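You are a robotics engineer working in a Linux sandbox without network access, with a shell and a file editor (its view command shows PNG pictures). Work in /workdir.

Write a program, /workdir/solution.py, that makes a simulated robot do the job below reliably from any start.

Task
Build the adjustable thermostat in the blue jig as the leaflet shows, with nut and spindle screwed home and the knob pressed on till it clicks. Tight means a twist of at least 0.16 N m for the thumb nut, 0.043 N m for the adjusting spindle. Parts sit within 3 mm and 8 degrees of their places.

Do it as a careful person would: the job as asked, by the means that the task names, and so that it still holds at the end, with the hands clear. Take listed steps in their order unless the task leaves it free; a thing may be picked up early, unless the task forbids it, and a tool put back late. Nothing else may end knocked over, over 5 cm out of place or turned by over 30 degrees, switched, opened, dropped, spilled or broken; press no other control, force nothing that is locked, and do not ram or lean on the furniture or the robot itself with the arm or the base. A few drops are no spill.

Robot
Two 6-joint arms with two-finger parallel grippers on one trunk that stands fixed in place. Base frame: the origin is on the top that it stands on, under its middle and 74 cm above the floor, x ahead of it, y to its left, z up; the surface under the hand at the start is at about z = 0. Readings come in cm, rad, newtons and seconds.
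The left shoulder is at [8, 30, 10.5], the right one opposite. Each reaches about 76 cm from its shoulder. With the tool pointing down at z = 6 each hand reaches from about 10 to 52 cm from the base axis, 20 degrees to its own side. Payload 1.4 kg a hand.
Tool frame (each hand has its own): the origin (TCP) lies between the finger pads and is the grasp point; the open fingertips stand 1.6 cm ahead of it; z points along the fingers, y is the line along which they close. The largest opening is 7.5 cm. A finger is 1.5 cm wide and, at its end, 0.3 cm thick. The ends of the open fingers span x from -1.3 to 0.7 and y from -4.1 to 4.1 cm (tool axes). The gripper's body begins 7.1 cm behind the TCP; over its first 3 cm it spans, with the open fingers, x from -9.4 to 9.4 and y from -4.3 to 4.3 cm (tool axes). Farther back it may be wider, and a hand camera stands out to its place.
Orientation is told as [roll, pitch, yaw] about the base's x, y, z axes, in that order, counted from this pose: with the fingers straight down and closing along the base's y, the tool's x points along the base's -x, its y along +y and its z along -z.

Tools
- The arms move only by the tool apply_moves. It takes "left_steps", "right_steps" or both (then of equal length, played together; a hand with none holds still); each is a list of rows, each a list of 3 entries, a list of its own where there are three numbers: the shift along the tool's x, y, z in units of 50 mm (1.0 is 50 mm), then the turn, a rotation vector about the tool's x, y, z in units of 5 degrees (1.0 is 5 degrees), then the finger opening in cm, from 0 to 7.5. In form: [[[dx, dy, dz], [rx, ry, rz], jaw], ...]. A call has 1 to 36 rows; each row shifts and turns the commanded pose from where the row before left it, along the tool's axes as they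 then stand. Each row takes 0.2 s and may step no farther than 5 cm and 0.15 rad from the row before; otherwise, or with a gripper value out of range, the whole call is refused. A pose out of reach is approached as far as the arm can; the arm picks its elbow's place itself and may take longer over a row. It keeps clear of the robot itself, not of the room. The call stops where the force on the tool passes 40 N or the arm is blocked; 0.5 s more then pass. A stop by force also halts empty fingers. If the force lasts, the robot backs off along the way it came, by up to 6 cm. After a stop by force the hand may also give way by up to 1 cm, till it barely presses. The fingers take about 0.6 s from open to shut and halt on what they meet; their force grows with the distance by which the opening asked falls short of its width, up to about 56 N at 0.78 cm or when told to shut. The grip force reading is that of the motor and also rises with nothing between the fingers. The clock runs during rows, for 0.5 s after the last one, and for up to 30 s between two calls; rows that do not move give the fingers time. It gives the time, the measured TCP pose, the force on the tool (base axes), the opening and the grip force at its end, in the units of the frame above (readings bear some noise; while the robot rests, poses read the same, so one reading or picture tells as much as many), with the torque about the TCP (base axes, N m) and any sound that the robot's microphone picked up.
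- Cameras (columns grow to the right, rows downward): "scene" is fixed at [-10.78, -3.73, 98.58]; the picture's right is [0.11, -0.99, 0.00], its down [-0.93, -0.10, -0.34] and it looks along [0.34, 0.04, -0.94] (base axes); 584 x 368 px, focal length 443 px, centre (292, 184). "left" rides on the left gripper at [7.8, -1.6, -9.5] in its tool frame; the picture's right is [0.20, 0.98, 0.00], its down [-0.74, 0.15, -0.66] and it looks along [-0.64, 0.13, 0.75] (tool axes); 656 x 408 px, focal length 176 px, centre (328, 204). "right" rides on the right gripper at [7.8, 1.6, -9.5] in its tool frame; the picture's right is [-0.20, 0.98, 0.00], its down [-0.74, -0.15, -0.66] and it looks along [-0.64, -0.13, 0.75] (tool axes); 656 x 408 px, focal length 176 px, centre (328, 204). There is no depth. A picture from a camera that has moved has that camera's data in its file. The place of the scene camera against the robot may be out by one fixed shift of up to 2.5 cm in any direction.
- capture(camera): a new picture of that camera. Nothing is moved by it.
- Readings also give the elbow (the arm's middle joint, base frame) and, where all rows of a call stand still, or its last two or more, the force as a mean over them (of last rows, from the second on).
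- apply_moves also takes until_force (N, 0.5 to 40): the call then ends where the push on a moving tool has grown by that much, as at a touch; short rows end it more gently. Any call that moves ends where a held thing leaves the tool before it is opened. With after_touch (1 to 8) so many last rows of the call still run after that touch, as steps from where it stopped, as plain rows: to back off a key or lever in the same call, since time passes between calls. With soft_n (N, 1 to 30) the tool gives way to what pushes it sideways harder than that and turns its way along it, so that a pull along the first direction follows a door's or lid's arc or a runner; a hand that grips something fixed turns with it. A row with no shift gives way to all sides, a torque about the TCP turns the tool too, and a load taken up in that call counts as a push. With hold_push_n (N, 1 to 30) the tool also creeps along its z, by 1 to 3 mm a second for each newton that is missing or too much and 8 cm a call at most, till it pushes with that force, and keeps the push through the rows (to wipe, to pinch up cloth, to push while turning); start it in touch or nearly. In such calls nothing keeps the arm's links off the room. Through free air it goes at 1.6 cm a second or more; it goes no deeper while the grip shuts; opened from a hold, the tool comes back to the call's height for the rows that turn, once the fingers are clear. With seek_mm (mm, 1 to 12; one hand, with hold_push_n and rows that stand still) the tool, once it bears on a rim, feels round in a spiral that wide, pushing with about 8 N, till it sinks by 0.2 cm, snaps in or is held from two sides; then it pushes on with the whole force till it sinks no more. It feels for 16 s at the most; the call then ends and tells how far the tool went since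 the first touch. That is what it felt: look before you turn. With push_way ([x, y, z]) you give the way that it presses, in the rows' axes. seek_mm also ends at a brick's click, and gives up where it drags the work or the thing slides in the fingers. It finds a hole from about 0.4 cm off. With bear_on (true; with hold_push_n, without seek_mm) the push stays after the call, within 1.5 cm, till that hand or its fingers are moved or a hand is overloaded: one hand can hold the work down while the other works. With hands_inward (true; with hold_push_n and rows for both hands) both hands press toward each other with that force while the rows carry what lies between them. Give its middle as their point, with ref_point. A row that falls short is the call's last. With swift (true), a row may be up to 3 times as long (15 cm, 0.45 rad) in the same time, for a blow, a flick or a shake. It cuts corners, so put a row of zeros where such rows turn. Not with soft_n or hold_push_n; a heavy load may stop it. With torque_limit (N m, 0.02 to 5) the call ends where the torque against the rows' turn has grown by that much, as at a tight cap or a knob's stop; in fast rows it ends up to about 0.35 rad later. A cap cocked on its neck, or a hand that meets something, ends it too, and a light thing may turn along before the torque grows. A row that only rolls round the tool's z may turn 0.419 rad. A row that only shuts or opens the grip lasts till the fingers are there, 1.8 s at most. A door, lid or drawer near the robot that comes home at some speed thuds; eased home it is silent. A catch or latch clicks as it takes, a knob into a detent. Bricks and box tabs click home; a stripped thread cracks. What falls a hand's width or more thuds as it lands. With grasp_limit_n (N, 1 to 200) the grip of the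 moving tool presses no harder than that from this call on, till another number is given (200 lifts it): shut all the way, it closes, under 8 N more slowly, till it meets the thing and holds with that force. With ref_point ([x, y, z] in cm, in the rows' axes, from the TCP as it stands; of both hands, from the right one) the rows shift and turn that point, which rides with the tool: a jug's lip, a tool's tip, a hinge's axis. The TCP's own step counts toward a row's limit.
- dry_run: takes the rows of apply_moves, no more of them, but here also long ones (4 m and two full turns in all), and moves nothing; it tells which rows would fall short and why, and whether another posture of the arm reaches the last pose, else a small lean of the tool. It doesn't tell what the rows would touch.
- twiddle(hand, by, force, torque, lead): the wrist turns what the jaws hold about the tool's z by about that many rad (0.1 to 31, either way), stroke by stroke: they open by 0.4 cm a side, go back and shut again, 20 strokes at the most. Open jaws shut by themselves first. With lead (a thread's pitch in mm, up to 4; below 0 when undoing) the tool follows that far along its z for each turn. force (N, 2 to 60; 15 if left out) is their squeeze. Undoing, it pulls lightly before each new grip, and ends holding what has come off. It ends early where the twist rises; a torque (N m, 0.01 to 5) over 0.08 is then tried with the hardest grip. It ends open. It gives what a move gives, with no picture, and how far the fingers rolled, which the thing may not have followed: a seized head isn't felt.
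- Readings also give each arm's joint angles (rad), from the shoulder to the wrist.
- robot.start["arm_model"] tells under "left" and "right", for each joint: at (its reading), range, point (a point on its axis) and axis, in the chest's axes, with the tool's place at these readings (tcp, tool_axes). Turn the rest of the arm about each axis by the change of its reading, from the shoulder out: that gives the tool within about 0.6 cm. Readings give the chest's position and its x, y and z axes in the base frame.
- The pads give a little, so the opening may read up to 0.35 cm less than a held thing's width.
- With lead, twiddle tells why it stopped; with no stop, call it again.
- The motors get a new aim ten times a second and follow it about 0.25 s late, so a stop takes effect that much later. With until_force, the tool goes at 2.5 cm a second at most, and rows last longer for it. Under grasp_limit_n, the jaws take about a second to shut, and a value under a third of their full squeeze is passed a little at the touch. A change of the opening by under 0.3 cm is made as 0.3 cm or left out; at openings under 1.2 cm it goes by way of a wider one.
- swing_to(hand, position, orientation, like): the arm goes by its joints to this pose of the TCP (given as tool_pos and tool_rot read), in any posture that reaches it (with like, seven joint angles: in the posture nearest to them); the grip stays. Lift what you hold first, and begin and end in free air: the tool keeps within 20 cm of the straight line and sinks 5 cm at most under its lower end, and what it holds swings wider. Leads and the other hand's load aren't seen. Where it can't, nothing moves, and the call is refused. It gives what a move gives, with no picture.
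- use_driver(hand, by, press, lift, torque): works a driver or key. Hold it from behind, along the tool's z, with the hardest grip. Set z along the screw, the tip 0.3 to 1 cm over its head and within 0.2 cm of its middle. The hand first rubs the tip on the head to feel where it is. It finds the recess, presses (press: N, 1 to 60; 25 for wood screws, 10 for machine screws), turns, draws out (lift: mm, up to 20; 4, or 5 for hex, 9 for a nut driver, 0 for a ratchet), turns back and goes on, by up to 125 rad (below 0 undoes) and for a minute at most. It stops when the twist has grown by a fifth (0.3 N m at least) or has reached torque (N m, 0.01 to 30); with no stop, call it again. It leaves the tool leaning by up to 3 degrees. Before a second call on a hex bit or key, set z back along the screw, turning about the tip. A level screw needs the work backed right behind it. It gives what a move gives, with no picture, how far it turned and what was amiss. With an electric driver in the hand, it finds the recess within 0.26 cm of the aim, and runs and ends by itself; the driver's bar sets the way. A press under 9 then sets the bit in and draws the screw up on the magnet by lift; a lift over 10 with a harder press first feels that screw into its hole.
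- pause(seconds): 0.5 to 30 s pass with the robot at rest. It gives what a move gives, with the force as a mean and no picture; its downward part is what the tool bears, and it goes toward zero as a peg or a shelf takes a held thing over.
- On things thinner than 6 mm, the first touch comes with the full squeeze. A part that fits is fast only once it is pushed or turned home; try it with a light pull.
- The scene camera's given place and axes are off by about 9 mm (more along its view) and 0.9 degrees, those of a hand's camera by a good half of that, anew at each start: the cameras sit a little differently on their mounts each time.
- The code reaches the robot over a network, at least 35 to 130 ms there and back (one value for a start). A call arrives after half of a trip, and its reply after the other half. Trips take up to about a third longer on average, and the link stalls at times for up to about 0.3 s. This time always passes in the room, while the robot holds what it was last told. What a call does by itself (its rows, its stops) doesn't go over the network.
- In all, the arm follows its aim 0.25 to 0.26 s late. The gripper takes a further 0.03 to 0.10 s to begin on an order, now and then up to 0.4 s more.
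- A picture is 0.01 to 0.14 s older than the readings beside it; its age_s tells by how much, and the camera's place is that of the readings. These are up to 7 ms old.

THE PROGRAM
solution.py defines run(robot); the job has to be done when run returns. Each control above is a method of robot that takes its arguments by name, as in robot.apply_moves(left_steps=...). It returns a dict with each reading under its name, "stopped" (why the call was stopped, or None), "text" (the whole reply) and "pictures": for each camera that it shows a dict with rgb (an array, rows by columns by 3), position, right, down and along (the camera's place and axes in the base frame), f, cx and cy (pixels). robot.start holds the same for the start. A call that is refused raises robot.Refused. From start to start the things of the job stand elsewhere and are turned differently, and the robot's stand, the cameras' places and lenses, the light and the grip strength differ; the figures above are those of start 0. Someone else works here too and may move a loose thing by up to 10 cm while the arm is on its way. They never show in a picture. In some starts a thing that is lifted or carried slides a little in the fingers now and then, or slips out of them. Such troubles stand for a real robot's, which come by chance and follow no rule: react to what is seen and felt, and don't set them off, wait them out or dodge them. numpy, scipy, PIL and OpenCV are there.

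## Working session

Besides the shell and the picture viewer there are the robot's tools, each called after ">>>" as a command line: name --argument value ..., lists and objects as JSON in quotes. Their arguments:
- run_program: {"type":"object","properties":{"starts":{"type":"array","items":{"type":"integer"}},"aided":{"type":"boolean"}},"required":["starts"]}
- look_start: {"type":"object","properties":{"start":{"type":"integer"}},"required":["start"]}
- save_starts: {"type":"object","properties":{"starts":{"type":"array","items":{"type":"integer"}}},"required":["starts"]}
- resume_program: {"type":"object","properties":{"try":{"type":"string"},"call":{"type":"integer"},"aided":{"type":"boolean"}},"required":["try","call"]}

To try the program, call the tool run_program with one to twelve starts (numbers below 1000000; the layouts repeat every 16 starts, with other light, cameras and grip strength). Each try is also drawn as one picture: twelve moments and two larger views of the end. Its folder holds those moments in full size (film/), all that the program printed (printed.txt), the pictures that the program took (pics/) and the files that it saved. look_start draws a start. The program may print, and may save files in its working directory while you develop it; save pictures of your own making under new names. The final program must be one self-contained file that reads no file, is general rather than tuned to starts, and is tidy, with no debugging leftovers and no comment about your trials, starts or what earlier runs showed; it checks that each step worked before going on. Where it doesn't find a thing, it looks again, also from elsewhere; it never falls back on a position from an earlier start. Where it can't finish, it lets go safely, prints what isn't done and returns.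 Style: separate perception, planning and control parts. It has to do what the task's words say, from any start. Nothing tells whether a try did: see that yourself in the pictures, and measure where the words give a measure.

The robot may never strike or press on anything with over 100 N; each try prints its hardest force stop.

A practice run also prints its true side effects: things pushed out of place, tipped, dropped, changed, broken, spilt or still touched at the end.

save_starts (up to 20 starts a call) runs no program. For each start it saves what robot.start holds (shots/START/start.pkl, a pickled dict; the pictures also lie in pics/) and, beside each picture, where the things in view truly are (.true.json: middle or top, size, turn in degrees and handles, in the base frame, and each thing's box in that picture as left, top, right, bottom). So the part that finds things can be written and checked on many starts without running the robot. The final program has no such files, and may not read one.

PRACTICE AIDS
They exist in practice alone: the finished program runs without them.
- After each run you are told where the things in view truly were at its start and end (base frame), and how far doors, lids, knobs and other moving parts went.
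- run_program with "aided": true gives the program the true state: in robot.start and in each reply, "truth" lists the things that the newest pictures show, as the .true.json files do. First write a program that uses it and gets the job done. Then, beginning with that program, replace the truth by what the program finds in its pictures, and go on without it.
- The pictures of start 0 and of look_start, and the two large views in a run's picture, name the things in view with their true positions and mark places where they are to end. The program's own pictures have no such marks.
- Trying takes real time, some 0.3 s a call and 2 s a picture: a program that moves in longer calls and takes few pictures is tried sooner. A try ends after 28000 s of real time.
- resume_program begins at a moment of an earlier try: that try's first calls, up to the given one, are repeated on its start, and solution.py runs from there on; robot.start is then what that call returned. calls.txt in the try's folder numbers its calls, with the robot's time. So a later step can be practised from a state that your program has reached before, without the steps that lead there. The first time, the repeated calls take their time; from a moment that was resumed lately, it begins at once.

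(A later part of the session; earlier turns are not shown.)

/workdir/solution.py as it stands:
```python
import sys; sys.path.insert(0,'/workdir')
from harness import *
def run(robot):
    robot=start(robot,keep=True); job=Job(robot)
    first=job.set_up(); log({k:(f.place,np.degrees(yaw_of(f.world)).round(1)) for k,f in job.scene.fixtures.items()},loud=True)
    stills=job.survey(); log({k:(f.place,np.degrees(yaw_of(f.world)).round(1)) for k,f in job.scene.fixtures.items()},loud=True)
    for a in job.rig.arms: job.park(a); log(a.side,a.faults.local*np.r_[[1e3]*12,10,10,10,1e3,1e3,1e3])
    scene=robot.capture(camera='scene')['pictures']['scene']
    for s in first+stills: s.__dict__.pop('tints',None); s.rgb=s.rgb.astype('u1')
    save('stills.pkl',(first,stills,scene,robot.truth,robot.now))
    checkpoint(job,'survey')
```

```bash
cd /workdir && ls -la . src runs | head -80 && wc -l src/* harness.py solution.py && cat solution.py
```

```text
.:
total 160
drwxr-xr-x 10 agent agent  4096 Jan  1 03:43 .
drwxr-xr-x 22 root  root   4096 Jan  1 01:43 ..
drwxr-xr-x  2 agent agent  4096 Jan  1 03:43 __pycache__
-rw-r--r--  1 agent agent  3321 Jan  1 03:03 am.py
-rw-r--r--  1 agent agent   649 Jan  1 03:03 am_left.pkl
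-rw-r--r--  1 agent agent   649 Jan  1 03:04 am_right.pkl
-rw-r--r--  1 agent agent 20254 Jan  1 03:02 ba.pkl
-rw-r--r--  1 agent agent  2576 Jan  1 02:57 ba.py
-rw-r--r--  1 agent agent   969 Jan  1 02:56 ba0.py
-rw-r--r--  1 agent agent  4609 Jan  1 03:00 ba1.py
-rw-r--r--  1 agent agent   244 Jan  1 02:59 bav.py
-rw-r--r--  1 agent agent 12922 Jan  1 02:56 cams0.pkl
-rw-r--r--  1 agent agent  4244 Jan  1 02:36 dev.py
-rw-r--r--  1 agent agent  5923 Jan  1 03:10 fb.pkl
-rw-r--r--  1 agent agent  4293 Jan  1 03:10 fb.py
-rw-r--r--  1 agent agent  6111 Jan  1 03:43 harness.py
drwxr-xr-x  3 agent agent  4096 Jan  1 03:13 old
drwxr-xr-x  2 agent agent  4096 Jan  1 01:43 pics
-rw-r--r--  1 agent agent  3908 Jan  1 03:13 pm.py
drwxr-xr-x 14 agent agent  4096 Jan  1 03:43 runs
drwxr-xr-x 18 agent agent  4096 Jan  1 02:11 shots
-rw-r--r--  1 agent agent   728 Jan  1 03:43 solution.py
drwxr-xr-x  3 agent agent  4096 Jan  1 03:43 src
drwxr-xr-x  3 agent agent  4096 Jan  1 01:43 start0
-rw-r--r--  1 agent agent  3262 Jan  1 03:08 t9.pkl
drwxr-xr-x  2 agent agent  4096 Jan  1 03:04 v
-rwxr-xr-x  1 agent agent   871 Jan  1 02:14 vw.py

runs:
total 56
drwxr-xr-x 14 agent agent 4096 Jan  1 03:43 .
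drwxr-xr-x 10 agent agent 4096 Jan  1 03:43 ..
drwxr-xr-x  3 agent agent 4096 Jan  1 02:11 002_start1
drwxr-xr-x  4 agent agent 4096 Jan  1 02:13 003_start0
drwxr-xr-x  4 agent agent 4096 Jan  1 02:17 004_start0
drwxr-xr-x  4 agent agent 4096 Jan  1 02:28 005_start0
drwxr-xr-x  4 agent agent 4096 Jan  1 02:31 006_start0
drwxr-xr-x  4 agent agent 4096 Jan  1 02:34 007_start0
drwxr-xr-x  4 agent agent 4096 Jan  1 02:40 008_start0
drwxr-xr-x  4 agent agent 4096 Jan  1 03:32 009_start0
drwxr-xr-x  4 agent agent 4096 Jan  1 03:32 009_start5
drwxr-xr-x  4 agent agent 4096 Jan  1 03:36 010_start5
drwxr-xr-x  5 agent agent 4096 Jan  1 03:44 011_start5
drwxr-xr-x  5 agent agent 4096 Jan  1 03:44 011_start7

src:
total 108
drwxr-xr-x  3 agent agent  4096 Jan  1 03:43 .
drwxr-xr-x 10 agent agent  4096 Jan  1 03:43 ..
drwxr-xr-x  2 agent agent  4096 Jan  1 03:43 __pycache__
-rw-r--r--  1 agent agent 12543 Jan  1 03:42 a_geometry.py
-rw-r--r--  1 agent agent  6009 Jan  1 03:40 b_models.py
-rw-r--r--  1 agent agent 19204 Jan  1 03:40 c_fit.py
-rw-r--r--  1 agent agent  3463 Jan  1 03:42 d_find.py
-rw-r--r--  1 agent agent  3932 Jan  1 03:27 e_kinematics.py
-rw-r--r--  1 agent agent 12303 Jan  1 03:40 f_arm.py
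-rw-r--r--  1 agent agent  2400 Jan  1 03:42 g_scene.py
-rw-r--r--  1 agent agent 11730 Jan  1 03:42 h_plan.py
-rw-r--r--  1 agent agent  9267 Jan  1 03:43 i_job.py
      0 src/__pycache__
    286 src/a_geometry.py
     90 src/b_models.py
    371 src/c_fit.py
     66 src/d_find.py
     74 src/e_kinematics.py
    237 src/f_arm.py
     55 src/g_scene.py
    201 src/h_plan.py
    183 src/i_job.py
     99 harness.py
     11 solution.py
   1673 totalwc: src/__pycache__: Is a directory
```

```bash
cd /workdir && cat src/a_geometry.py src/b_models.py
```

```text
"""Builds the adjustable thermostat in the blue jig.

Lengths are in cm, angles in rad, forces in N.  The file has four parts:
geometry (poses and solid models), perception (finding and measuring things in
pictures), control (moving the soft arms exactly) and planning (what to do).
"""
import collections
import functools
import itertools

import cv2
import numpy as np
from scipy.spatial import cKDTree
from scipy.spatial.transform import Rotation

# =============================================================================
# Geometry: poses
# =============================================================================

UP = np.array([0.0, 0.0, 1.0])
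TOOL_DOWN = np.diag([-1.0, 1.0, -1.0])


def unit(v):
    v = np.asarray(v, float)
    return v / np.maximum(np.linalg.norm(v, axis=-1, keepdims=True), 1e-12)


def turn(vector):
    """Rotation matrix of a rotation vector."""
    return cv2.Rodrigues(np.asarray(vector, float))[0]


def turn_of(matrix):
    """Rotation vector of a rotation matrix."""
    return Rotation.from_matrix(matrix).as_rotvec()


def pose(place=(0, 0, 0), rotation=None):
    """4x4 pose from a place and a rotation matrix, rotation vector or yaw."""
    result = np.eye(4)
    result[:3, 3] = place
    if rotation is not None:
        rotation = np.asarray(rotation, float)
        if rotation.ndim == 0:
            rotation = rotation * UP
        result[:3, :3] = rotation if rotation.ndim == 2 else turn(rotation)
    return result


def inverse(t):
    return pose(-t[:3, :3].T @ t[:3, 3], t[:3, :3].T)


def carry(t, points):
    return np.asarray(points, float) @ t[:3, :3].T + t[:3, 3]


def twist_between(a, b):
    """Shift and turn, in the axes of a, that lead from pose a to pose b."""
    step = inverse(a) @ b
    return np.r_[step[:3, 3], turn_of(step[:3, :3])]


def yaw_of(t):
    return np.arctan2(t[1, 0], t[0, 0])


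def tilt_of(t):
    return np.arccos(np.clip(t[2, 2], -1, 1))


def wrap(angle, period=2 * np.pi):
    return (angle + period / 2) % period - period / 2


# =============================================================================
# Geometry: solid models
# =============================================================================

class Prism:
    """A convex piece along z, with holes that reach down from its top."""
    SIDES = 16

    def __init__(self, low, high, paint=None, holes=(), corners=None, centre=None, radii=None):
        self.low, self.high, self.paint, self.holes = low, high, paint, holes
        self.corners = None if corners is None else np.array(corners, float)
        self.centre = None if centre is None else np.array(centre, float)
        self.radii = radii

    def slope(self):
        return (self.radii[0] - self.radii[1]) / (self.high - self.low)

    def planes(self, as_hole=False):
        """Rows (normal, offset) with normal . p <= offset inside."""
        rows = [[0, 0, 1, self.high], [0, 0, -1, -self.low]]
        if self.corners is not None:
            for a, b in zip(self.corners, np.roll(self.corners, -1, 0)):
                normal = unit([b[1] - a[1], a[0] - b[0]])
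                rows.append([*normal, 0, normal @ a])
            return np.array(rows)
        shrink = 1.0 if as_hole else np.cos(np.pi / self.SIDES)
        for angle in np.arange(self.SIDES) * 2 * np.pi / self.SIDES:
            normal = np.array([np.cos(angle), np.sin(angle)])
            slope = self.slope() * shrink
            rows.append([*normal, slope, normal @ self.centre + self.radii[0] * shrink + slope * self.low])
        return np.array(rows)

    def edges(self, step, as_hole=False):
        """Rows (point, tangent, normal of one face, normal of the other)."""
        rows = []
        side = -1.0 if as_hole else 1.0

        def shares(length):
            count = max(2, int(length / step + 0.637))
            return (np.arange(count) + 0.5) / count

        def add(points, tangent, first, second):
            rows.append(np.hstack(np.broadcast_arrays(points, tangent, first, second)))

        for level, (z, cap) in enumerate(((self.low, -UP), (self.high, UP))):
            if self.corners is None:
                angle = 2 * np.pi * shares(2 * np.pi * self.radii[level])
                out = np.c_[np.cos(angle), np.sin(angle), 0 * angle]
                add(np.r_[self.centre, z] + self.radii[level] * out, np.cross(UP, out), cap,
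                    side * unit(out + self.slope() * UP))
                continue
            for a, b in zip(self.corners, np.roll(self.corners, -1, 0)):
                along = np.r_[b - a, 0]
                add(np.r_[a, z] + shares(np.linalg.norm(along))[:, None] * along, unit(along), cap,
                    side * np.cross(unit(along), UP))
        if self.corners is not None:
            normals = side * self.planes()[2:, :3]
            height = self.high - self.low
            for i, corner in enumerate(self.corners):
                add(np.r_[corner, self.low] + shares(height)[:, None] * height * UP, UP, normals[i], normals[i - 1])
        return np.vstack(rows)

    def outline(self, eye, step):
        """Points, tangents and normals on the two lines where a round side turns away from the eye."""
        count = max(1, int((self.high - self.low) / step + 0.637))
        share = (np.arange(count) + 0.5) / count
        z = self.low + share * (self.high - self.low)
        radius = self.radii[0] + share * (self.radii[1] - self.radii[0])
        towards = eye[:2] - self.centre
        cosine = (radius[0] - self.slope() * (eye[2] - z[0])) / max(np.linalg.norm(towards), 1e-6)
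        if abs(cosine) >= 1:
            return np.zeros((0, 9))
        rows = []
        for angle in np.arctan2(towards[1], towards[0]) + np.array([1, -1]) * np.arccos(cosine):
            out = np.array([np.cos(angle), np.sin(angle), 0])
            points = np.r_[self.centre, 0] + radius[:, None] * out + z[:, None] * UP
            rows.append(np.hstack(np.broadcast_arrays(points, unit(UP - self.slope() * out),
                                                      unit(out + self.slope() * UP))))
        return np.vstack(rows)


class Hull:
    """A convex piece given by its corners and its faces (lists of corner numbers)."""
    holes, radii = (), None

    def __init__(self, corners, faces, paint=None):
        self.corners, self.faces, self.paint = np.array(corners, float), faces, paint

    def planes(self):
        rows = []
        for face in self.faces:
            points = self.corners[list(face)]
            normal = np.linalg.svd(points - points.mean(0))[2][2]
            normal *= np.sign(normal @ (points.mean(0) - self.corners.mean(0)))
            rows.append([*normal, (points @ normal).min()])
        return np.array(rows)

    def edges(self, step):
        rows, normals = [], self.planes()[:, :3]
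        for i, j in itertools.combinations(range(len(self.faces)), 2):
            shared = sorted(set(self.faces[i]) & set(self.faces[j]))
            if len(shared) == 2:
                a, b = self.corners[shared]
                count = max(2, int(np.linalg.norm(b - a) / step + 0.637))
                points = a + ((np.arange(count) + 0.5) / count)[:, None] * (b - a)
                rows.append(np.hstack(np.broadcast_arrays(points, unit(b - a), normals[i], normals[j])))
        return np.vstack(rows)


def block(x0, x1, y0, y1, low, high, paint=None, holes=()):
    return Prism(low, high, paint, holes, corners=[(x0, y0), (x1, y0), (x1, y1), (x0, y1)])


def square(x, y, half, low, high, paint=None, holes=()):
    return block(x - half, x + half, y - half, y + half, low, high, paint, holes)


def disc(x, y, radius, low, high, paint=None, holes=(), top=None):
    return Prism(low, high, paint, holes, centre=(x, y), radii=(radius, radius if top is None else top))


def taper(x0, x1, half0, half1, low, high, paint=None):
    return Prism(low, high, paint, corners=[(x0, -half0), (x1, -half1), (x1, half1), (x0, half0)])


def ray_span(planes, eye, rays):
    """Where rays from the eye enter and leave a convex piece, in ray lengths."""
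    speed = rays @ planes[:, :3].T
    speed[np.abs(speed) < 1e-9] = 1e-9
    at = (planes[:, 3] - planes[:, :3] @ eye) / speed
    return np.where(speed < 0, at, -np.inf).max(1), np.where(speed > 0, at, np.inf).min(1)


class Shape:
    """A rigid thing made of convex pieces: gives its edges and what rays hit."""

    def __init__(self, pieces, step=0.08):
        self.pieces, self.step = pieces, step
        self.planes = [piece.planes() for piece in pieces]
        self.hole_planes = [[hole.planes(True) for hole in piece.holes] for piece in pieces]
        for holes in itertools.chain(*self.hole_planes):
            holes[:2, 3] += 1e-3
        rows, self.balls = [], []
        for piece in pieces:
            own = piece.edges(step)
            middle = (own[:, :3].min(0) + own[:, :3].max(0)) / 2
            self.balls.append((middle, np.linalg.norm(own[:, :3] - middle, axis=1).max() + step))
            rows.append(np.vstack([own] + [hole.edges(step, True) for hole in piece.holes]))
        self.edges = np.vstack(rows)
        self.edges = self.edges[self._real_edges(self.edges)]
        self.box = np.array([self.edges[:, :3].min(0), self.edges[:, :3].max(0)])
        self.middle = self.box.mean(0)
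        self.radius = np.linalg.norm(self.edges[:, :3] - self.middle, axis=1).max()

    def contains(self, points, margin=0.0):
        def within(planes, slack):
            return (points @ planes[:, :3].T <= planes[:, 3] + slack).all(1)
        result = np.zeros(len(points), bool)
        for planes, holes in zip(self.planes, self.hole_planes):
            inside = within(planes, margin)
            for hole in holes:
                inside &= ~within(hole, -margin)
            result |= inside
        return result

    def _real_edges(self, rows):
        """Drops the edges along which two pieces join flush."""
        point, first, second = rows[:, :3], rows[:, 6:9], rows[:, 9:12]
        beside_first = self.contains(point + 0.04 * first - 0.04 * second)
        beside_second = self.contains(point - 0.04 * first + 0.04 * second)
        beyond = self.contains(point + 0.04 * first + 0.04 * second)
        return ~(beside_first ^ beside_second) | (beyond & ~(beside_first & beside_second))

    def cast(self, eye, rays):
        """Distance along each unit ray to the first hit (inf: none), and the piece hit."""
        nearest, which = np.full(len(rays), np.inf), np.full(len(rays), -1)
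        for number, (middle, radius) in enumerate(self.balls):
            towards = middle - eye
            near = np.flatnonzero((rays @ towards) ** 2 > towards @ towards - radius ** 2)
            if not len(near):
                continue
            enter, leave = ray_span(self.planes[number], eye, rays[near])
            for hole in self.hole_planes[number]:
                hole_in, hole_out = ray_span(hole, eye, rays[near])
                enter = np.where((hole_in <= enter) & (enter < hole_out), hole_out, enter)
            hit = (enter < leave) & (enter > 0) & (enter < nearest[near])
            nearest[near[hit]], which[near[hit]] = enter[hit], number
        return nearest, which

    def contour(self, eye):
        """Edge samples that face the eye: rows (point, tangent, outward normal), and whether
        each lies on the outline (True) or on a crease between two visible faces."""
        towards = eye - self.edges[:, :3]
        first = (towards * self.edges[:, 6:9]).sum(1) > 0
        second = (towards * self.edges[:, 9:12]).sum(1) > 0
        shown = first | second
        hidden_face = np.where(first[:, None], self.edges[:, 9:12], self.edges[:, 6:9])
        sides = [piece.outline(eye, self.step) for piece in self.pieces if piece.radii is not None]
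        rows = np.vstack([np.c_[self.edges[:, :6], hidden_face][shown]] + sides)
        return rows, np.r_[(first ^ second)[shown], np.ones(len(rows) - shown.sum(), bool)]

    def distance(self, points, within):
        """A lower bound of each point's distance from the solid; holes count as filled."""
        result = np.full(len(points), float(within))
        for planes, (middle, radius) in zip(self.planes, self.balls):
            near = np.flatnonzero(((points - middle) ** 2).sum(1) < (radius + within) ** 2)
            if len(near):
                lengths = np.linalg.norm(planes[:, :3], axis=1)
                result[near] = np.minimum(result[near], ((points[near] @ planes[:, :3].T - planes[:, 3]) / lengths).max(1))
        return result
from a_geometry import *
# =============================================================================
# Geometry: the kit and the hand
# =============================================================================
# The fixtures' x runs to the robot's right, their y away from it.  A part's z
# is its axis in the finished thermostat, and its x points from stud to post.

PLATE = 0.12          # thickness of the three blades
SPACER = 0.62         # height of a ceramic spacer
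JIG_FLOOR = 1.9       # height of the pocket's floor
STUD_X, STUD_TOP, PAD_TOP, POST_TOP = -2.1, 4.2, 0.5, 2.76
CUP_X, CUP_TOP, BUSH_X, BUSH_TOP = 4.1, 0.7, 2.8, 0.7
BOARD_TOP, PEG_SEAT, RAIL_TOP, RACK_FLOOR = 1.6, 2.4, 1.4, 0.48
BOARD_PEGS = ((-4.4, -6.0), (0.0, -6.0), (4.4, -6.0), (-4.4, -1.2), (4.4, -1.2))
SPINDLE_HOLE = (4.4, 3.6)
TIP, TIP_NEAR, TIP_FAR = 1.6, 0.74, -0.5      # the finger's end, in the tool frame


def screws(x, y, z):
    return [disc(side * x, y, 0.345, z, z + 0.04, "screw") for side in (1, -1)]


def peg(x, y, seat, spigot):
    return [disc(x, y, seat, BOARD_TOP, PEG_SEAT, "green"), disc(x, y, spigot, PEG_SEAT, 2.66, "green")]


def blade(paint, hole, arm, tail=None):
    """Only the top face of a blade shows clearly in pictures, so the model is thinner than the blade."""
    low = PLATE - 0.03
    pieces = [square(0, 0, 0.9, low, PLATE, paint, [square(0, 0, hole, low, PLATE)]), taper(0.9, *arm, low, PLATE, paint)]
    return pieces + ([taper(-3.0, -0.9, tail, tail, low, PLATE, paint)] if tail else [])


def annulus(paint, radius, bore, height):
    return [disc(0, 0, radius, 0, height, paint, [disc(0, 0, bore, 0, height)])]


def finger(side):
    """One finger; y counts from its pad.  Sections are (z, near x, far x, inner y, outer y)."""
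    sections = ((TIP, TIP_NEAR, TIP_FAR, 0.0, 0.217), (-1.3, 0.905, -2.83, 0.04, 0.63),
                (-5.47, 0.955, -6.47, 0.29, 2.32), (-6.1, 0.95, -8.0, 0.36, 2.38))
    rings = [[(near, side * inner, z), (far, side * inner, z), (far, side * outer, z), (near, side * outer, z)]
             for z, near, far, inner, outer in sections]
    faces = [(0, 1, 2, 3), (4, 5, 6, 7), (0, 1, 5, 4), (1, 2, 6, 5), (2, 3, 7, 6), (3, 0, 4, 7)]
    return Shape([Hull(a + b, faces, "hand") for a, b in zip(rings, rings[1:])], 0.15)


SHAPES = {name: Shape(pieces, step) for name, step, pieces in (
    ("jig", 0.12, [block(-6.3, 6.3, -2.6, 2.6, 0, 2.19, "blue", [block(-3.765, 3.765, -1.16, 1.16, JIG_FLOOR, 2.19)]),
                   disc(-4.3, -1.9, 0.49, 2.19, 2.21, "white"), *screws(5.41, 0, 2.19)]),
    ("board", 0.15, [block(-6.6, 6.6, -8.2, 8.2, 0, BOARD_TOP, "green",
                           [square(-4.4, 3.6, 0.475, 0.6, BOARD_TOP), disc(*SPINDLE_HOLE, 0.345, 0.6, BOARD_TOP),
                            disc(0, -1.1, 0.26, 0.9, BOARD_TOP)]),
                     *(piece for place in BOARD_PEGS[:3] for piece in peg(*place, 0.845, 0.565)),
                     *peg(*BOARD_PEGS[3], 0.5, 0.23), *peg(*BOARD_PEGS[4], 0.7, 0.25), *screws(5.6, 7.22, BOARD_TOP)]),
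    ("rack", 0.15, [block(-4.4, 4.4, -8.8, 8.8, 0, RACK_FLOOR, "green"), *screws(3.6, 0, RACK_FLOOR),
                    *(block(x - 0.2, x + 0.2, -8.6, 8.6, RACK_FLOOR, RAIL_TOP - 0.02, "green") for x in (-1.5, 1.5))]),
    ("bracket", 0.08, [block(-3.7, 3.7, -1.1, 1.1, 0, 0.29, "steel"), block(-3.2, 0.58, -1.0, 1.0, 0.29, PAD_TOP, "steel"),
                       square(STUD_X, 0, 0.245, PAD_TOP, 2.9, "steel"), disc(STUD_X, 0, 0.25, 2.9, 4.02, "steel"),
                       disc(STUD_X, 0, 0.25, 4.02, STUD_TOP - 0.03, "steel", top=0.15),
                       block(2.96, 3.65, -0.6, 0.6, 0.29, POST_TOP, "steel"), disc(3.3, 0, 0.2, POST_TOP, 3.29, "steel"),
                       disc(3.3, 0, 0.2, 3.29, 3.44, "steel", top=0.11)]),
    ("bimetal", 0.08, blade("zinc", 0.3, (4.6, 0.65, 0.55))
     + [disc(CUP_X, 0, 0.4, PLATE, CUP_TOP, "zinc", [disc(CUP_X, 0, 0.28, 0.2, CUP_TOP)])]),
    ("copper", 0.08, blade("copper", 0.473, (3.5, 0.455, 0.352), 0.325) + [disc(3.1, 0, 0.2, PLATE, 0.39, "steel")]),
    ("brass", 0.08, blade("brass", 0.473, (4.4, 0.455, 0.26), 0.405)),
    ("bridge", 0.08, [block(-1.0, 6.0, -0.9, 0.9, 0, 0.19, "steel",
                            [square(0, 0, 0.3, 0, 0.19), disc(5.4, 0, 0.25, 0, 0.19), disc(BUSH_X, 0, 0.33, 0, 0.19)]),
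                      disc(BUSH_X, 0, 0.65, 0.19, BUSH_TOP, "brass", [disc(BUSH_X, 0, 0.41, 0.19, BUSH_TOP)])]),
    ("spacer", 0.08, annulus("white", 1.105, 0.665, SPACER)),
    ("washer", 0.06, annulus("steel", 0.705, 0.32, 0.17)),
    ("ring", 0.08, annulus("red", 1.21, 0.39, 0.42)),
    ("nut", 0.08, annulus("brass", 1.2, 0.33, 1.2)),
    ("pin", 0.05, [disc(0, 0, 0.198, 0, 1.27, "white")]),
    ("tube", 0.06, [square(0, 0, 0.425, 0, 2.08, "white", [square(0, 0, 0.286, 0, 2.08)])]),
    ("knob", 0.08, [disc(0, 0, 1.28, 0, 1.4, "black"), disc(0, 0, 1.28, 1.4, 1.7, "black", top=1.06)]),
    ("spindle", 0.08, [disc(0, 0, 0.28, 0, 1.0, "steel"), disc(0, 0, 0.5, 1.0, 2.0, "steel"),
                       disc(0, 0, 0.9, 2.0, 3.0, "steel"), disc(0, 0, 0.3, 3.0, 4.5, "steel"),
                       disc(0, 0, 0.3, 4.5, 4.68, "steel", top=0.15)]),
    ("palm", 2.0, [block(-9.6, 1.0, -6.3, 6.3, -7.6, -6.1, "hand"), block(-9.4, 0.4, -4.7, 4.7, -10.2, -7.6, "hand"),
                   disc(-4.5, 0, 3.3, -20.0, -10.2, "hand")]),
    ("stalk", 1.5, [block(6.9, 9.9, -3.0, 3.0, -12.0, -8.8, "hand"), block(-1.0, 6.9, -2.0, 2.0, -16.0, -10.5, "hand")]),
    ("leaflet", 3.0, [Hull([(x, y, z) for x in (-21.5, 21.5) for y, z in ((0, 0), (13.0, 27.0), (27.0, 0))],
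                           [(0, 1, 2), (3, 4, 5), (0, 1, 4, 3), (1, 2, 5, 4), (2, 0, 3, 5)], "white")]),
    ("link", 3.0, [disc(0, 0, 4.2, -3.0, 30.0, "hand")]),
    ("foot", 3.0, [block(-5.0, 6.0, -5.5, 5.5, 0, 14.0, "hand")]),
    ("trunk", 3.0, [disc(0, 0, 5.0, 0, 4.5, "hand"), disc(0, 0, 4.0, 4.5, 60.0, "hand")]),
)}
FINGERS = (finger(1), finger(-1))
ROUND = ("spacer", "washer", "ring", "nut", "pin", "knob", "spindle")
```

```bash
cd /workdir && cat src/c_fit.py src/d_find.py
```

```text
from b_models import *
# =============================================================================
# Perception: what is known, and how well
# =============================================================================

def spread(shift, angle):
    """Covariance of a pose that is off by about so much along and about its axes."""
    return np.diag(np.r_[np.broadcast_to(shift, 3), np.broadcast_to(angle, 3)] ** 2)


class Frame:
    """A pose relative to a parent frame, and the solid that rides on it."""

    def __init__(self, local, parent=None, shape=None, name=""):
        self.local, self.parent, self.shape, self.name = np.array(local, float), parent, shape, name
        self.slots = None

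    @property
    def world(self):
        return self.local if self.parent is None else self.parent.world @ self.local

    @property
    def place(self):
        return self.world[:3, 3]

    @property
    def middle(self):
        return carry(self.world, self.shape.middle)

    def chain(self):
        return [self] + (self.parent.chain() if self.parent else [])

    def put(self, world, parent=None):
        self.parent, self.local = parent, world if parent is None else inverse(parent.world) @ world

    def nudge(self, twist):
        self.local = self.local @ pose(twist[:3], twist[3:])


class Numbers:
    """Unknown numbers that are estimated along with the frames."""

    def __init__(self, values):
        self.local, self.parent, self.slots = np.array(values, float), None, None

    def nudge(self, step):
        self.local = self.local + step


class Belief:
    """The joint Gaussian error of all frames and numbers (a Kalman filter)."""

    def __init__(self):
        self.members, self.covariance = [], np.zeros((0, 0))

    def reset(self, member, covariance, axes=None):
        """Forgets how the member was known; from now on it is as uncertain as given."""
        if member.slots is None:
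            member.slots = len(self.covariance) + np.arange(len(covariance))
            self.covariance = np.pad(self.covariance, (0, len(covariance)))
            self.members.append(member)
        self.covariance[member.slots] = self.covariance[:, member.slots] = 0
        self.widen(member, covariance, axes)
        return member

    def widen(self, member, covariance, axes=None):
        """Adds uncertainty, given in the member's own axes or in others."""
        if axes is not None:
            into = np.kron(np.eye(2), member.world[:3, :3].T @ axes)
            covariance = into @ covariance @ into.T
        self.covariance[np.ix_(member.slots, member.slots)] += covariance

    def mix(self, member, own_share, other, other_share):
        """The member's error becomes a linear blend of itself and another member's."""
        for matrix in (self.covariance, self.covariance.T):
            matrix[member.slots] = own_share * matrix[member.slots] + other_share @ matrix[other.slots]

    def of(self, member):
        return self.covariance[np.ix_(member.slots, member.slots)]

    def snapshot(self):
        return self.covariance.copy(), [(member.local, member.parent) for member in self.members]

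    def restore(self, snapshot):
        self.covariance = np.pad(snapshot[0], (0, len(self.covariance) - len(snapshot[0])))
        for member, (local, parent) in zip(self.members, snapshot[1]):
            member.local, member.parent = local, parent


# =============================================================================
# Perception: pictures
# =============================================================================

HUES = ((0.17, 0.29, 0.54), (0.20, 0.48, 0.32), (0.51, 0.39, 0.10), (0.60, 0.27, 0.13), (0.66, 0.18, 0.16),
        (0.34, 0.335, 0.325))
TINTS = ("blue", "green", "brass", "copper", "red", "light", "dark", "black")
TINT_OF = {**{name: number for number, name in enumerate(TINTS)}, "white": 5, "steel": 5, "zinc": 5}
LIGHT, DARK, BLACK = 5, 6, 7


def tint_maps(rgb):
    """How much each pixel looks like each of the tints, with the table as the measure of grey."""
    few = rgb[::4, ::4].reshape(-1, 3)
    plain = few[(np.ptp(few, axis=1) < 0.3 * few.max(1)) & (few.max(1) > 40) & (few.max(1) < 175)]
    table = np.median(plain, axis=0) if len(plain) > 50 else np.full(3, 85.0)
    balanced = cv2.GaussianBlur(rgb, (0, 0), 0.6) * (table.mean() / table).astype(np.float32)
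    total = balanced.sum(2, keepdims=True)
    hue = (balanced + 3) / (total + 9)
    hues = np.float32(HUES)
    likeness = (2 * hue @ hues.T - (hues ** 2).sum(1)) / 0.006
    likeness = np.exp(likeness - likeness.max(2, keepdims=True))
    likeness /= likeness.sum(2, keepdims=True)
    brightness = total / np.float32(table.sum())
    light, black = np.clip((brightness - 1.25) / 0.5, 0, 1), np.clip((0.7 - brightness) / 0.25, 0, 1)
    grey = likeness[..., 5:]
    return np.concatenate([likeness[..., :5], grey * light, grey * (1 - light - black), grey * black], -1)


def camera_pose(picture):
    """Where the robot takes the picture's camera to be."""
    axes = np.transpose([picture["right"], picture["down"], picture["along"]])
    return pose(picture["position"], Rotation.from_matrix(axes).as_matrix())


class View:
    """A picture and the frame of its camera (x right, y down, z along the view)."""

    def __init__(self, picture, camera):
        self.camera, self.focal = camera, picture["f"]
        self.centre = np.array([picture["cx"], picture["cy"]]) - 0.5
        self.rgb = picture["rgb"].astype(np.float32)
        self.size = np.array(self.rgb.shape[1::-1])

    def tints(self):
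        return tint_maps(self.rgb)

    def project(self, points):
        local = carry(inverse(self.camera.world), points)
        return self.centre + self.focal * local[..., :2] / np.maximum(local[..., 2:], 1e-3), local[..., 2]

    def rays(self, pixels):
        flat = (np.asarray(pixels, float) - self.centre) / self.focal
        return unit(np.concatenate([flat, np.ones_like(flat[..., :1])], -1)) @ self.camera.world[:3, :3].T

    def onto_level(self, pixels, z):
        rays, eye = self.rays(pixels), self.camera.place
        return eye + rays * ((z - eye[2]) / np.minimum(rays[..., 2], -1e-3))[..., None]

    def holds(self, pixels, border=3):
        return ((pixels > border) & (pixels < self.size - 1 - border)).all(-1)

    def colours(self, pixels):
        """Interpolated colours along rows of pixels."""
        if not pixels.size:
            return np.zeros(pixels.shape[:2] + (3,), np.float32)
        return cv2.remap(self.rgb, pixels.astype(np.float32), None, cv2.INTER_LINEAR, borderMode=cv2.BORDER_REPLICATE)


def first_hits(bodies, eye, rays):
    """Distance to the first body along each unit ray, the body's number and the piece's."""
    nearest, body_hit, piece_hit = np.full(len(rays), np.inf), np.full(len(rays), -1), np.full(len(rays), -1)
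    for number, body in enumerate(bodies):
        towards = body.middle - eye
        beyond = towards @ towards - (body.shape.radius + 0.1) ** 2
        near = np.flatnonzero(rays @ towards > (np.sqrt(beyond) if beyond > 0 else -np.inf))
        if len(near):
            back = inverse(body.world)
            distance, piece = body.shape.cast(carry(back, eye), rays[near] @ back[:3, :3].T)
            closer = distance < nearest[near]
            hit = near[closer]
            nearest[hit], body_hit[hit], piece_hit[hit] = distance[closer], number, piece[closer]
    return nearest, body_hit, piece_hit


def paints_along(bodies, eye, rays):
    _, body, piece = first_hits(bodies, eye, rays)
    paints = [bodies[b].shape.pieces[p].paint if b >= 0 else "table" for b, p in zip(body, piece)]
    return np.array(paints, dtype="U8")


# =============================================================================
# Perception: fitting solid models to pictures
# =============================================================================

EDGE_TRUST = 0.15     # neighbouring edge samples share their errors, so each counts for less
FINE_REACH = 1.3      # pixels within which the last step of a fit looks for an edge
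TINT_REACH = 3.5      # farther off than this, edges are told apart by their tints


class Contour:
    """The visible edge samples of some bodies in one view."""

    def __init__(self, view, bodies, others=(), spacing=1.5):
        self.view, self.bodies = view, bodies
        eye = view.camera.place
        parts = [body.shape.contour(carry(inverse(body.world), eye)) for body in bodies]
        self.rows, self.outline = (np.concatenate([part[k] for part in parts]) for k in (0, 1))
        self.body = np.repeat(np.arange(len(bodies)), [len(part[0]) for part in parts])
        self.update()
        share = np.minimum(self.stretch * np.array([body.shape.step for body in bodies])[self.body] / spacing, 1)
        self._keep(view.holds(self.pixels) & (self.depth > 1.5) & (np.diff(np.floor(np.cumsum(share)), prepend=0) > 0))
        everything = list(bodies) + [body for body in others if body not in bodies]
        beside = view.rays(self.pixels + 0.3 * self.normals * self.outline[:, None])
        self._keep(first_hits(everything, eye, beside)[0] > np.linalg.norm(self.points - eye, axis=1) - 0.1)
        self._rate(everything)

    def _keep(self, chosen):
        self.rows, self.body, self.outline = self.rows[chosen], self.body[chosen], self.outline[chosen]
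        self.update()

    def update(self):
        """Projects the samples with the present poses."""
        poses = np.array([body.world for body in self.bodies])[self.body]
        turned = np.einsum("nij,nkj->nki", poses[:, :3, :3], self.rows.reshape(-1, 3, 3))
        self.points = turned[:, 0] + poses[:, :3, 3]
        self.pixels, self.depth = self.view.project(self.points)
        along = (self.view.project(self.points + 0.01 * turned[:, 1])[0] - self.pixels) * 100
        self.stretch = np.linalg.norm(along, axis=1)
        self.normals = unit(along[:, ::-1] * [1, -1])
        outward = self.view.project(self.points + 0.01 * turned[:, 2])[0] - self.pixels
        self.normals *= np.where((outward * self.normals).sum(1) < 0, -1, 1)[:, None]

    def _rate(self, everything):
        """Notes for each sample how near the next edge lies and which paints it parts."""
        view, eye = self.view, self.view.camera.place
        self.crowd = np.full(len(self.pixels), 9.0)
        if len(self.pixels):
            pairs = cKDTree(self.pixels).query_pairs(3.0, output_type="ndarray")
            for i, j in (pairs.T, pairs.T[::-1]):
                offset = self.pixels[j] - self.pixels[i]
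                across = np.abs((offset * self.normals[i]).sum(1))
                near = (across > 0.5) & ((offset ** 2).sum(1) - across ** 2 < 1.2)
                np.minimum.at(self.crowd, i[near], across[near])
        inner, outer = (paints_along(everything, eye, view.rays(self.pixels + side * self.normals))
                        for side in (-0.7, 0.7))
        self.clear = inner != outer
        self.inner, self.outer = (np.array([TINT_OF.get(paint, DARK) for paint in side], int) for side in (inner, outer))
        own_hand = np.array([body.shape in FINGERS for body in self.bodies])[self.body]
        self.on_finger = own_hand & self.clear
        self.usable = np.where(own_hand, self.clear, inner != "hand")

    def pixel_rates(self, frames):
        """Pixels that each sample moves along its normal for each unit of each frame's twist."""
        view = self.view
        flat = (self.pixels - view.centre) / view.focal
        pull = np.c_[self.normals, -(self.normals * flat).sum(1)] * (view.focal / self.depth)[:, None]
        pull = pull @ view.camera.world[:3, :3].T
        rates, chains = np.zeros((len(pull), 6 * len(frames))), [body.chain() for body in self.bodies]
        for k, frame in enumerate(frames):
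            sign = (np.array([frame in chain for chain in chains], float) - (frame in view.camera.chain()))[self.body]
            moved, t = np.flatnonzero(sign), frame.world
            both = np.c_[pull[moved] @ t[:3, :3], np.cross(self.points[moved] - t[:3, 3], pull[moved]) @ t[:3, :3]]
            rates[moved, 6 * k:6 * k + 6] = sign[moved, None] * both
        return rates

    def _line(self, chosen, steps):
        return self.pixels[chosen, None] + steps[None, :, None] * self.normals[chosen, None]

    def _sharp_edges(self, chosen, reach):
        """Offset along the normal to the likeliest change of colour, and its contrast."""
        steps = np.arange(-np.ceil(reach.max() * 2) - 3, np.ceil(reach.max() * 2) + 4) / 2
        line, sideways = self._line(chosen, steps), self.normals[chosen, None, ::-1] * [1, -1]
        profile = sum(self.view.colours(line + k * sideways) for k in (-0.7, 0, 0.7)) / 3
        slope = np.linalg.norm(profile[:, 4:] + profile[:, 3:-1] - profile[:, 1:-3] - profile[:, :-4], axis=2) / 2
        steps = steps[2:-2]
        peaks = (slope[:, 1:-1] >= slope[:, :-2]) & (slope[:, 1:-1] > slope[:, 2:])
        merit = peaks * np.sqrt(slope[:, 1:-1]) * np.exp(-0.5 * (steps[1:-1] / (0.7 * reach[:, None])) ** 2)
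        best, each = merit.argmax(1) + 1, np.arange(len(slope))
        before, top, after = slope[each, best - 1], slope[each, best], slope[each, best + 1]
        between = np.clip(0.5 * (before - after) / np.minimum(before - 2 * top + after, -1e-6), -1, 1)
        return steps[best] + 0.5 * between, top * (merit.max(1) > 0)

    def _tint_edges(self, chosen, reach):
        """Offset along the normal to the likeliest change from the inner tint to the outer one."""
        steps = np.arange(-int(reach.max()) - 3, int(reach.max()) + 4)
        x, y = np.clip(np.rint(self._line(chosen, steps)).astype(int), 0, self.view.size - 1).transpose(2, 0, 1)
        tints, finger = self.view.tints, self.on_finger[chosen, None]

        def share_of(tint):
            tint = tint[chosen, None]
            shaded = (tint == DARK) & (self.inner[chosen, None] != BLACK)
            return tints[y, x, tint] + shaded * tints[y, x, BLACK]
        inner = share_of(self.inner)
        outer = np.where(finger, 1 - inner, share_of(self.outer))
        falls, rises = (p[:, :-5] + p[:, 1:-4] - p[:, 4:-1] - p[:, 5:] for p in (inner, -outer))
        change, steps = np.minimum(falls, rises + 0.5) / 2, steps[:-5] + 2.5
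        best = (change * np.exp(-0.5 * (steps / (0.8 * reach[:, None])) ** 2)).argmax(1)
        top = np.maximum(change[np.arange(len(best)), best], 0)
        share = (np.abs(steps - steps[best, None]) < 3.5) * np.maximum(change - 0.5 * top[:, None], 0) + 1e-9
        return (share * steps).sum(1) / share.sum(1), 40 * top * (top > 0.3)

    def measure(self, reach):
        """Looks for each sample's edge within so many pixels."""
        self.reach = reach = np.broadcast_to(reach, len(self.pixels))
        self.offsets, self.contrast = np.zeros((2, len(self.pixels)))
        far = (reach > TINT_REACH) & ((self.inner != self.outer) | self.on_finger)
        for chosen, finder in ((reach <= TINT_REACH, self._sharp_edges), (far, self._tint_edges)):
            chosen = np.flatnonzero(chosen & self.usable)
            if len(chosen):
                self.offsets[chosen], self.contrast[chosen] = finder(chosen, reach[chosen])

    def weights(self, misses):
        variance = np.where(self.clear, 0.25, 0.6) ** 2 + 18 / np.maximum(self.contrast, 0.1) ** 2
        variance += np.where(self.crowd < 2.6, np.where(self.clear, 0.35, 1.5), 0) ** 2 + (0.2 * (self.reach - 1.2)) ** 2
        return EDGE_TRUST * (self.contrast > 0) / variance / (1 + (misses / (0.45 * self.reach)) ** 2) ** 2

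    def tally(self, body):
        """How many of the body's clear samples lie on an edge, and how many there are."""
        if body not in self.bodies:
            return np.zeros(2)
        own = (self.body == self.bodies.index(body)) & self.clear & self.usable
        return np.array([(own & (np.abs(self.offsets) < 0.8) & (self.contrast > 9)).sum(), own.sum()])


class Fit:
    """Moves the uncertain frames till the models' edges lie on those in the pictures.

    `sightings` are pairs (view, bodies); `others` only hide things.  With `only`, all
    other frames count as exact and the belief is left as it was."""

    def __init__(self, belief, sightings, others=(), only=None, widest=40.0):
        chains = [frame for view, bodies in sightings for body in (view.camera, *bodies) for frame in body.chain()]
        self.frames = frames = only or [frame for frame in dict.fromkeys(chains) if frame.slots is not None]
        slots = np.concatenate([frame.slots for frame in frames])
        prior, starts = belief.covariance[np.ix_(slots, slots)], [frame.local for frame in frames]
        moved, cap, drift, fine_rounds = np.zeros(len(slots)), None, np.inf, 0
        while fine_rounds < 2:
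            if drift > 1.0:
                self.contours, drift = [Contour(view, bodies, others) for view, bodies in sightings], 0.0
            rates = [contour.pixel_rates(frames) for contour in self.contours]
            reaches = [FINE_REACH + 2.5 * np.sqrt(np.maximum(((r @ prior) * r).sum(1), 0)) for r in rates]
            cap = min(widest, max(r.max(initial=0) for r in reaches)) if cap is None else 0.68 * cap
            cap = max(cap, FINE_REACH)
            fine_rounds += cap == FINE_REACH
            for contour, reach in zip(self.contours, reaches):
                contour.measure(np.minimum(reach, cap))
            step = np.zeros(len(slots))
            for _ in range(3):
                normal, right = np.zeros_like(prior), np.zeros(len(slots))
                for contour, r in zip(self.contours, rates):
                    weighted = r.T * contour.weights(contour.offsets - r @ step)
                    normal, right = normal + weighted @ r, right + weighted @ contour.offsets
                gain = np.linalg.inv(np.eye(len(slots)) + normal @ prior)
                pull = gain @ (right + normal @ moved)
                step = prior @ pull - moved
            moved += step
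            for k, (frame, start) in enumerate(zip(frames, starts)):
                frame.local = start
                frame.nudge(moved[6 * k:6 * k + 6])
            for contour in self.contours:
                contour.update()
            drift += max(np.abs(r @ step).max(initial=0) for r in rates)
        for contour in self.contours:
            contour.measure(1.5)
        self.moved = dict(zip(frames, moved.reshape(-1, 6)))
        if not only:
            links = belief.covariance[:, slots]
            for member in belief.members:
                if member not in frames:
                    member.nudge(links[member.slots] @ pull)
            shrunk = belief.covariance - links @ gain @ normal @ links.T
            belief.covariance = (shrunk + shrunk.T) / 2

    def seen(self, *bodies):
        """How many clear edge samples of the bodies the pictures should show."""
        return sum(contour.tally(body)[1] for contour in self.contours for body in bodies)

    def match(self, *bodies):
        """The share of those that they do show."""
        return sum(contour.tally(body)[0] for contour in self.contours for body in bodies) / max(self.seen(*bodies), 1)
from c_fit import *
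# =============================================================================
# Perception: finding things on the table
# =============================================================================

CELL = 0.25
CELLS = np.stack(np.meshgrid(np.arange(-6, 62, CELL), np.arange(-56, 56, CELL), indexing="ij"), -1)
SQUARE_ON = -np.pi / 2       # the yaw of something that faces the robot


def clear_of(view, solids):
    """Which pixels of the view none of the solids covers."""
    pixels = np.stack(np.meshgrid(np.arange(2, view.size[0], 4), np.arange(2, view.size[1], 4)), -1)
    hit = np.isfinite(first_hits(solids, view.camera.place, view.rays(pixels.reshape(-1, 2)))[0])
    covered = cv2.dilate(hit.reshape(pixels.shape[:2]).astype(np.uint8), np.ones((3, 3), np.uint8))
    return cv2.resize(covered, tuple(view.size), interpolation=cv2.INTER_NEAREST) == 0


class Still(View):
    """A view that stays valid after its camera has moved on."""

    def __init__(self, view, robot_solids):
        self.__dict__.update(view.__dict__)
        self.camera = Frame(view.camera.world)
        self.solids = [Frame(solid.world, None, solid.shape) for solid in robot_solids]
        self.clear = clear_of(self, self.solids)

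    def from_above(self, level, layers):
        """Picture layers laid out on a level plane, and the pixels per cm that each cell is seen with."""
        points = np.dstack([CELLS, np.full(CELLS.shape[:2], level)])
        pixels, depth = self.project(points)
        seen = self.holds(pixels) & (depth > 1)
        pixels = (pixels * seen[..., None]).astype(np.float32)
        seen &= cv2.remap(self.clear.astype(np.uint8), pixels, None, cv2.INTER_NEAREST) > 0
        sharpness = self.focal * np.sqrt((self.camera.place[2] - level) / np.maximum(depth, 1) ** 3)
        steepness = unit(self.camera.place - points)[..., 2]
        return cv2.remap(layers, pixels, None, cv2.INTER_LINEAR), seen * sharpness * (steepness > 0.4)


def tint_plan(stills, level):
    """The tints of the table from above, and which cells were seen."""
    total, weights = 0, 0
    for still in stills:
        tints, sharpness = still.from_above(level, still.tints)
        total, weights = total + tints * sharpness[..., None] ** 4, weights + sharpness ** 4
    return (total / np.maximum(weights, 1e-6)[..., None]).astype(np.float32), weights > 0


def find_fixtures(stills):
    """Rough poses of the jig, the board and the rack: patches of their colour with bare table around."""
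    tints, seen = tint_plan(stills, 1.2)
    seen, found = seen.astype(np.float32), {}

    def total(layer, size):
        return cv2.boxFilter(layer, -1, tuple(int(s / CELL) // 2 * 2 + 1 for s in size), normalize=False)
    for name, paint in (("jig", "blue"), ("board", "green"), ("rack", "green")):
        size = np.ptp(SHAPES[name].box, axis=0)[:2]
        colour, table = tints[..., TINT_OF[paint]], tints[..., DARK] + tints[..., BLACK]
        inside = total(colour, size) / (total(seen, size) + 0.15 * size.prod() / CELL ** 2)
        around = (total(table, size + 5) - total(table, size)) / (total(seen, size + 5) - total(seen, size) + 300)
        score = inside * around
        best = np.unravel_index(score.argmax(), score.shape)
        if score[best] > 0.2:
            found[name] = pose((*CELLS[best], 0), SQUARE_ON)
            tints[(np.abs(CELLS - CELLS[best]) < size[::-1] / 2 + 2).all(-1), TINT_OF[paint]] = 0
    return found
```

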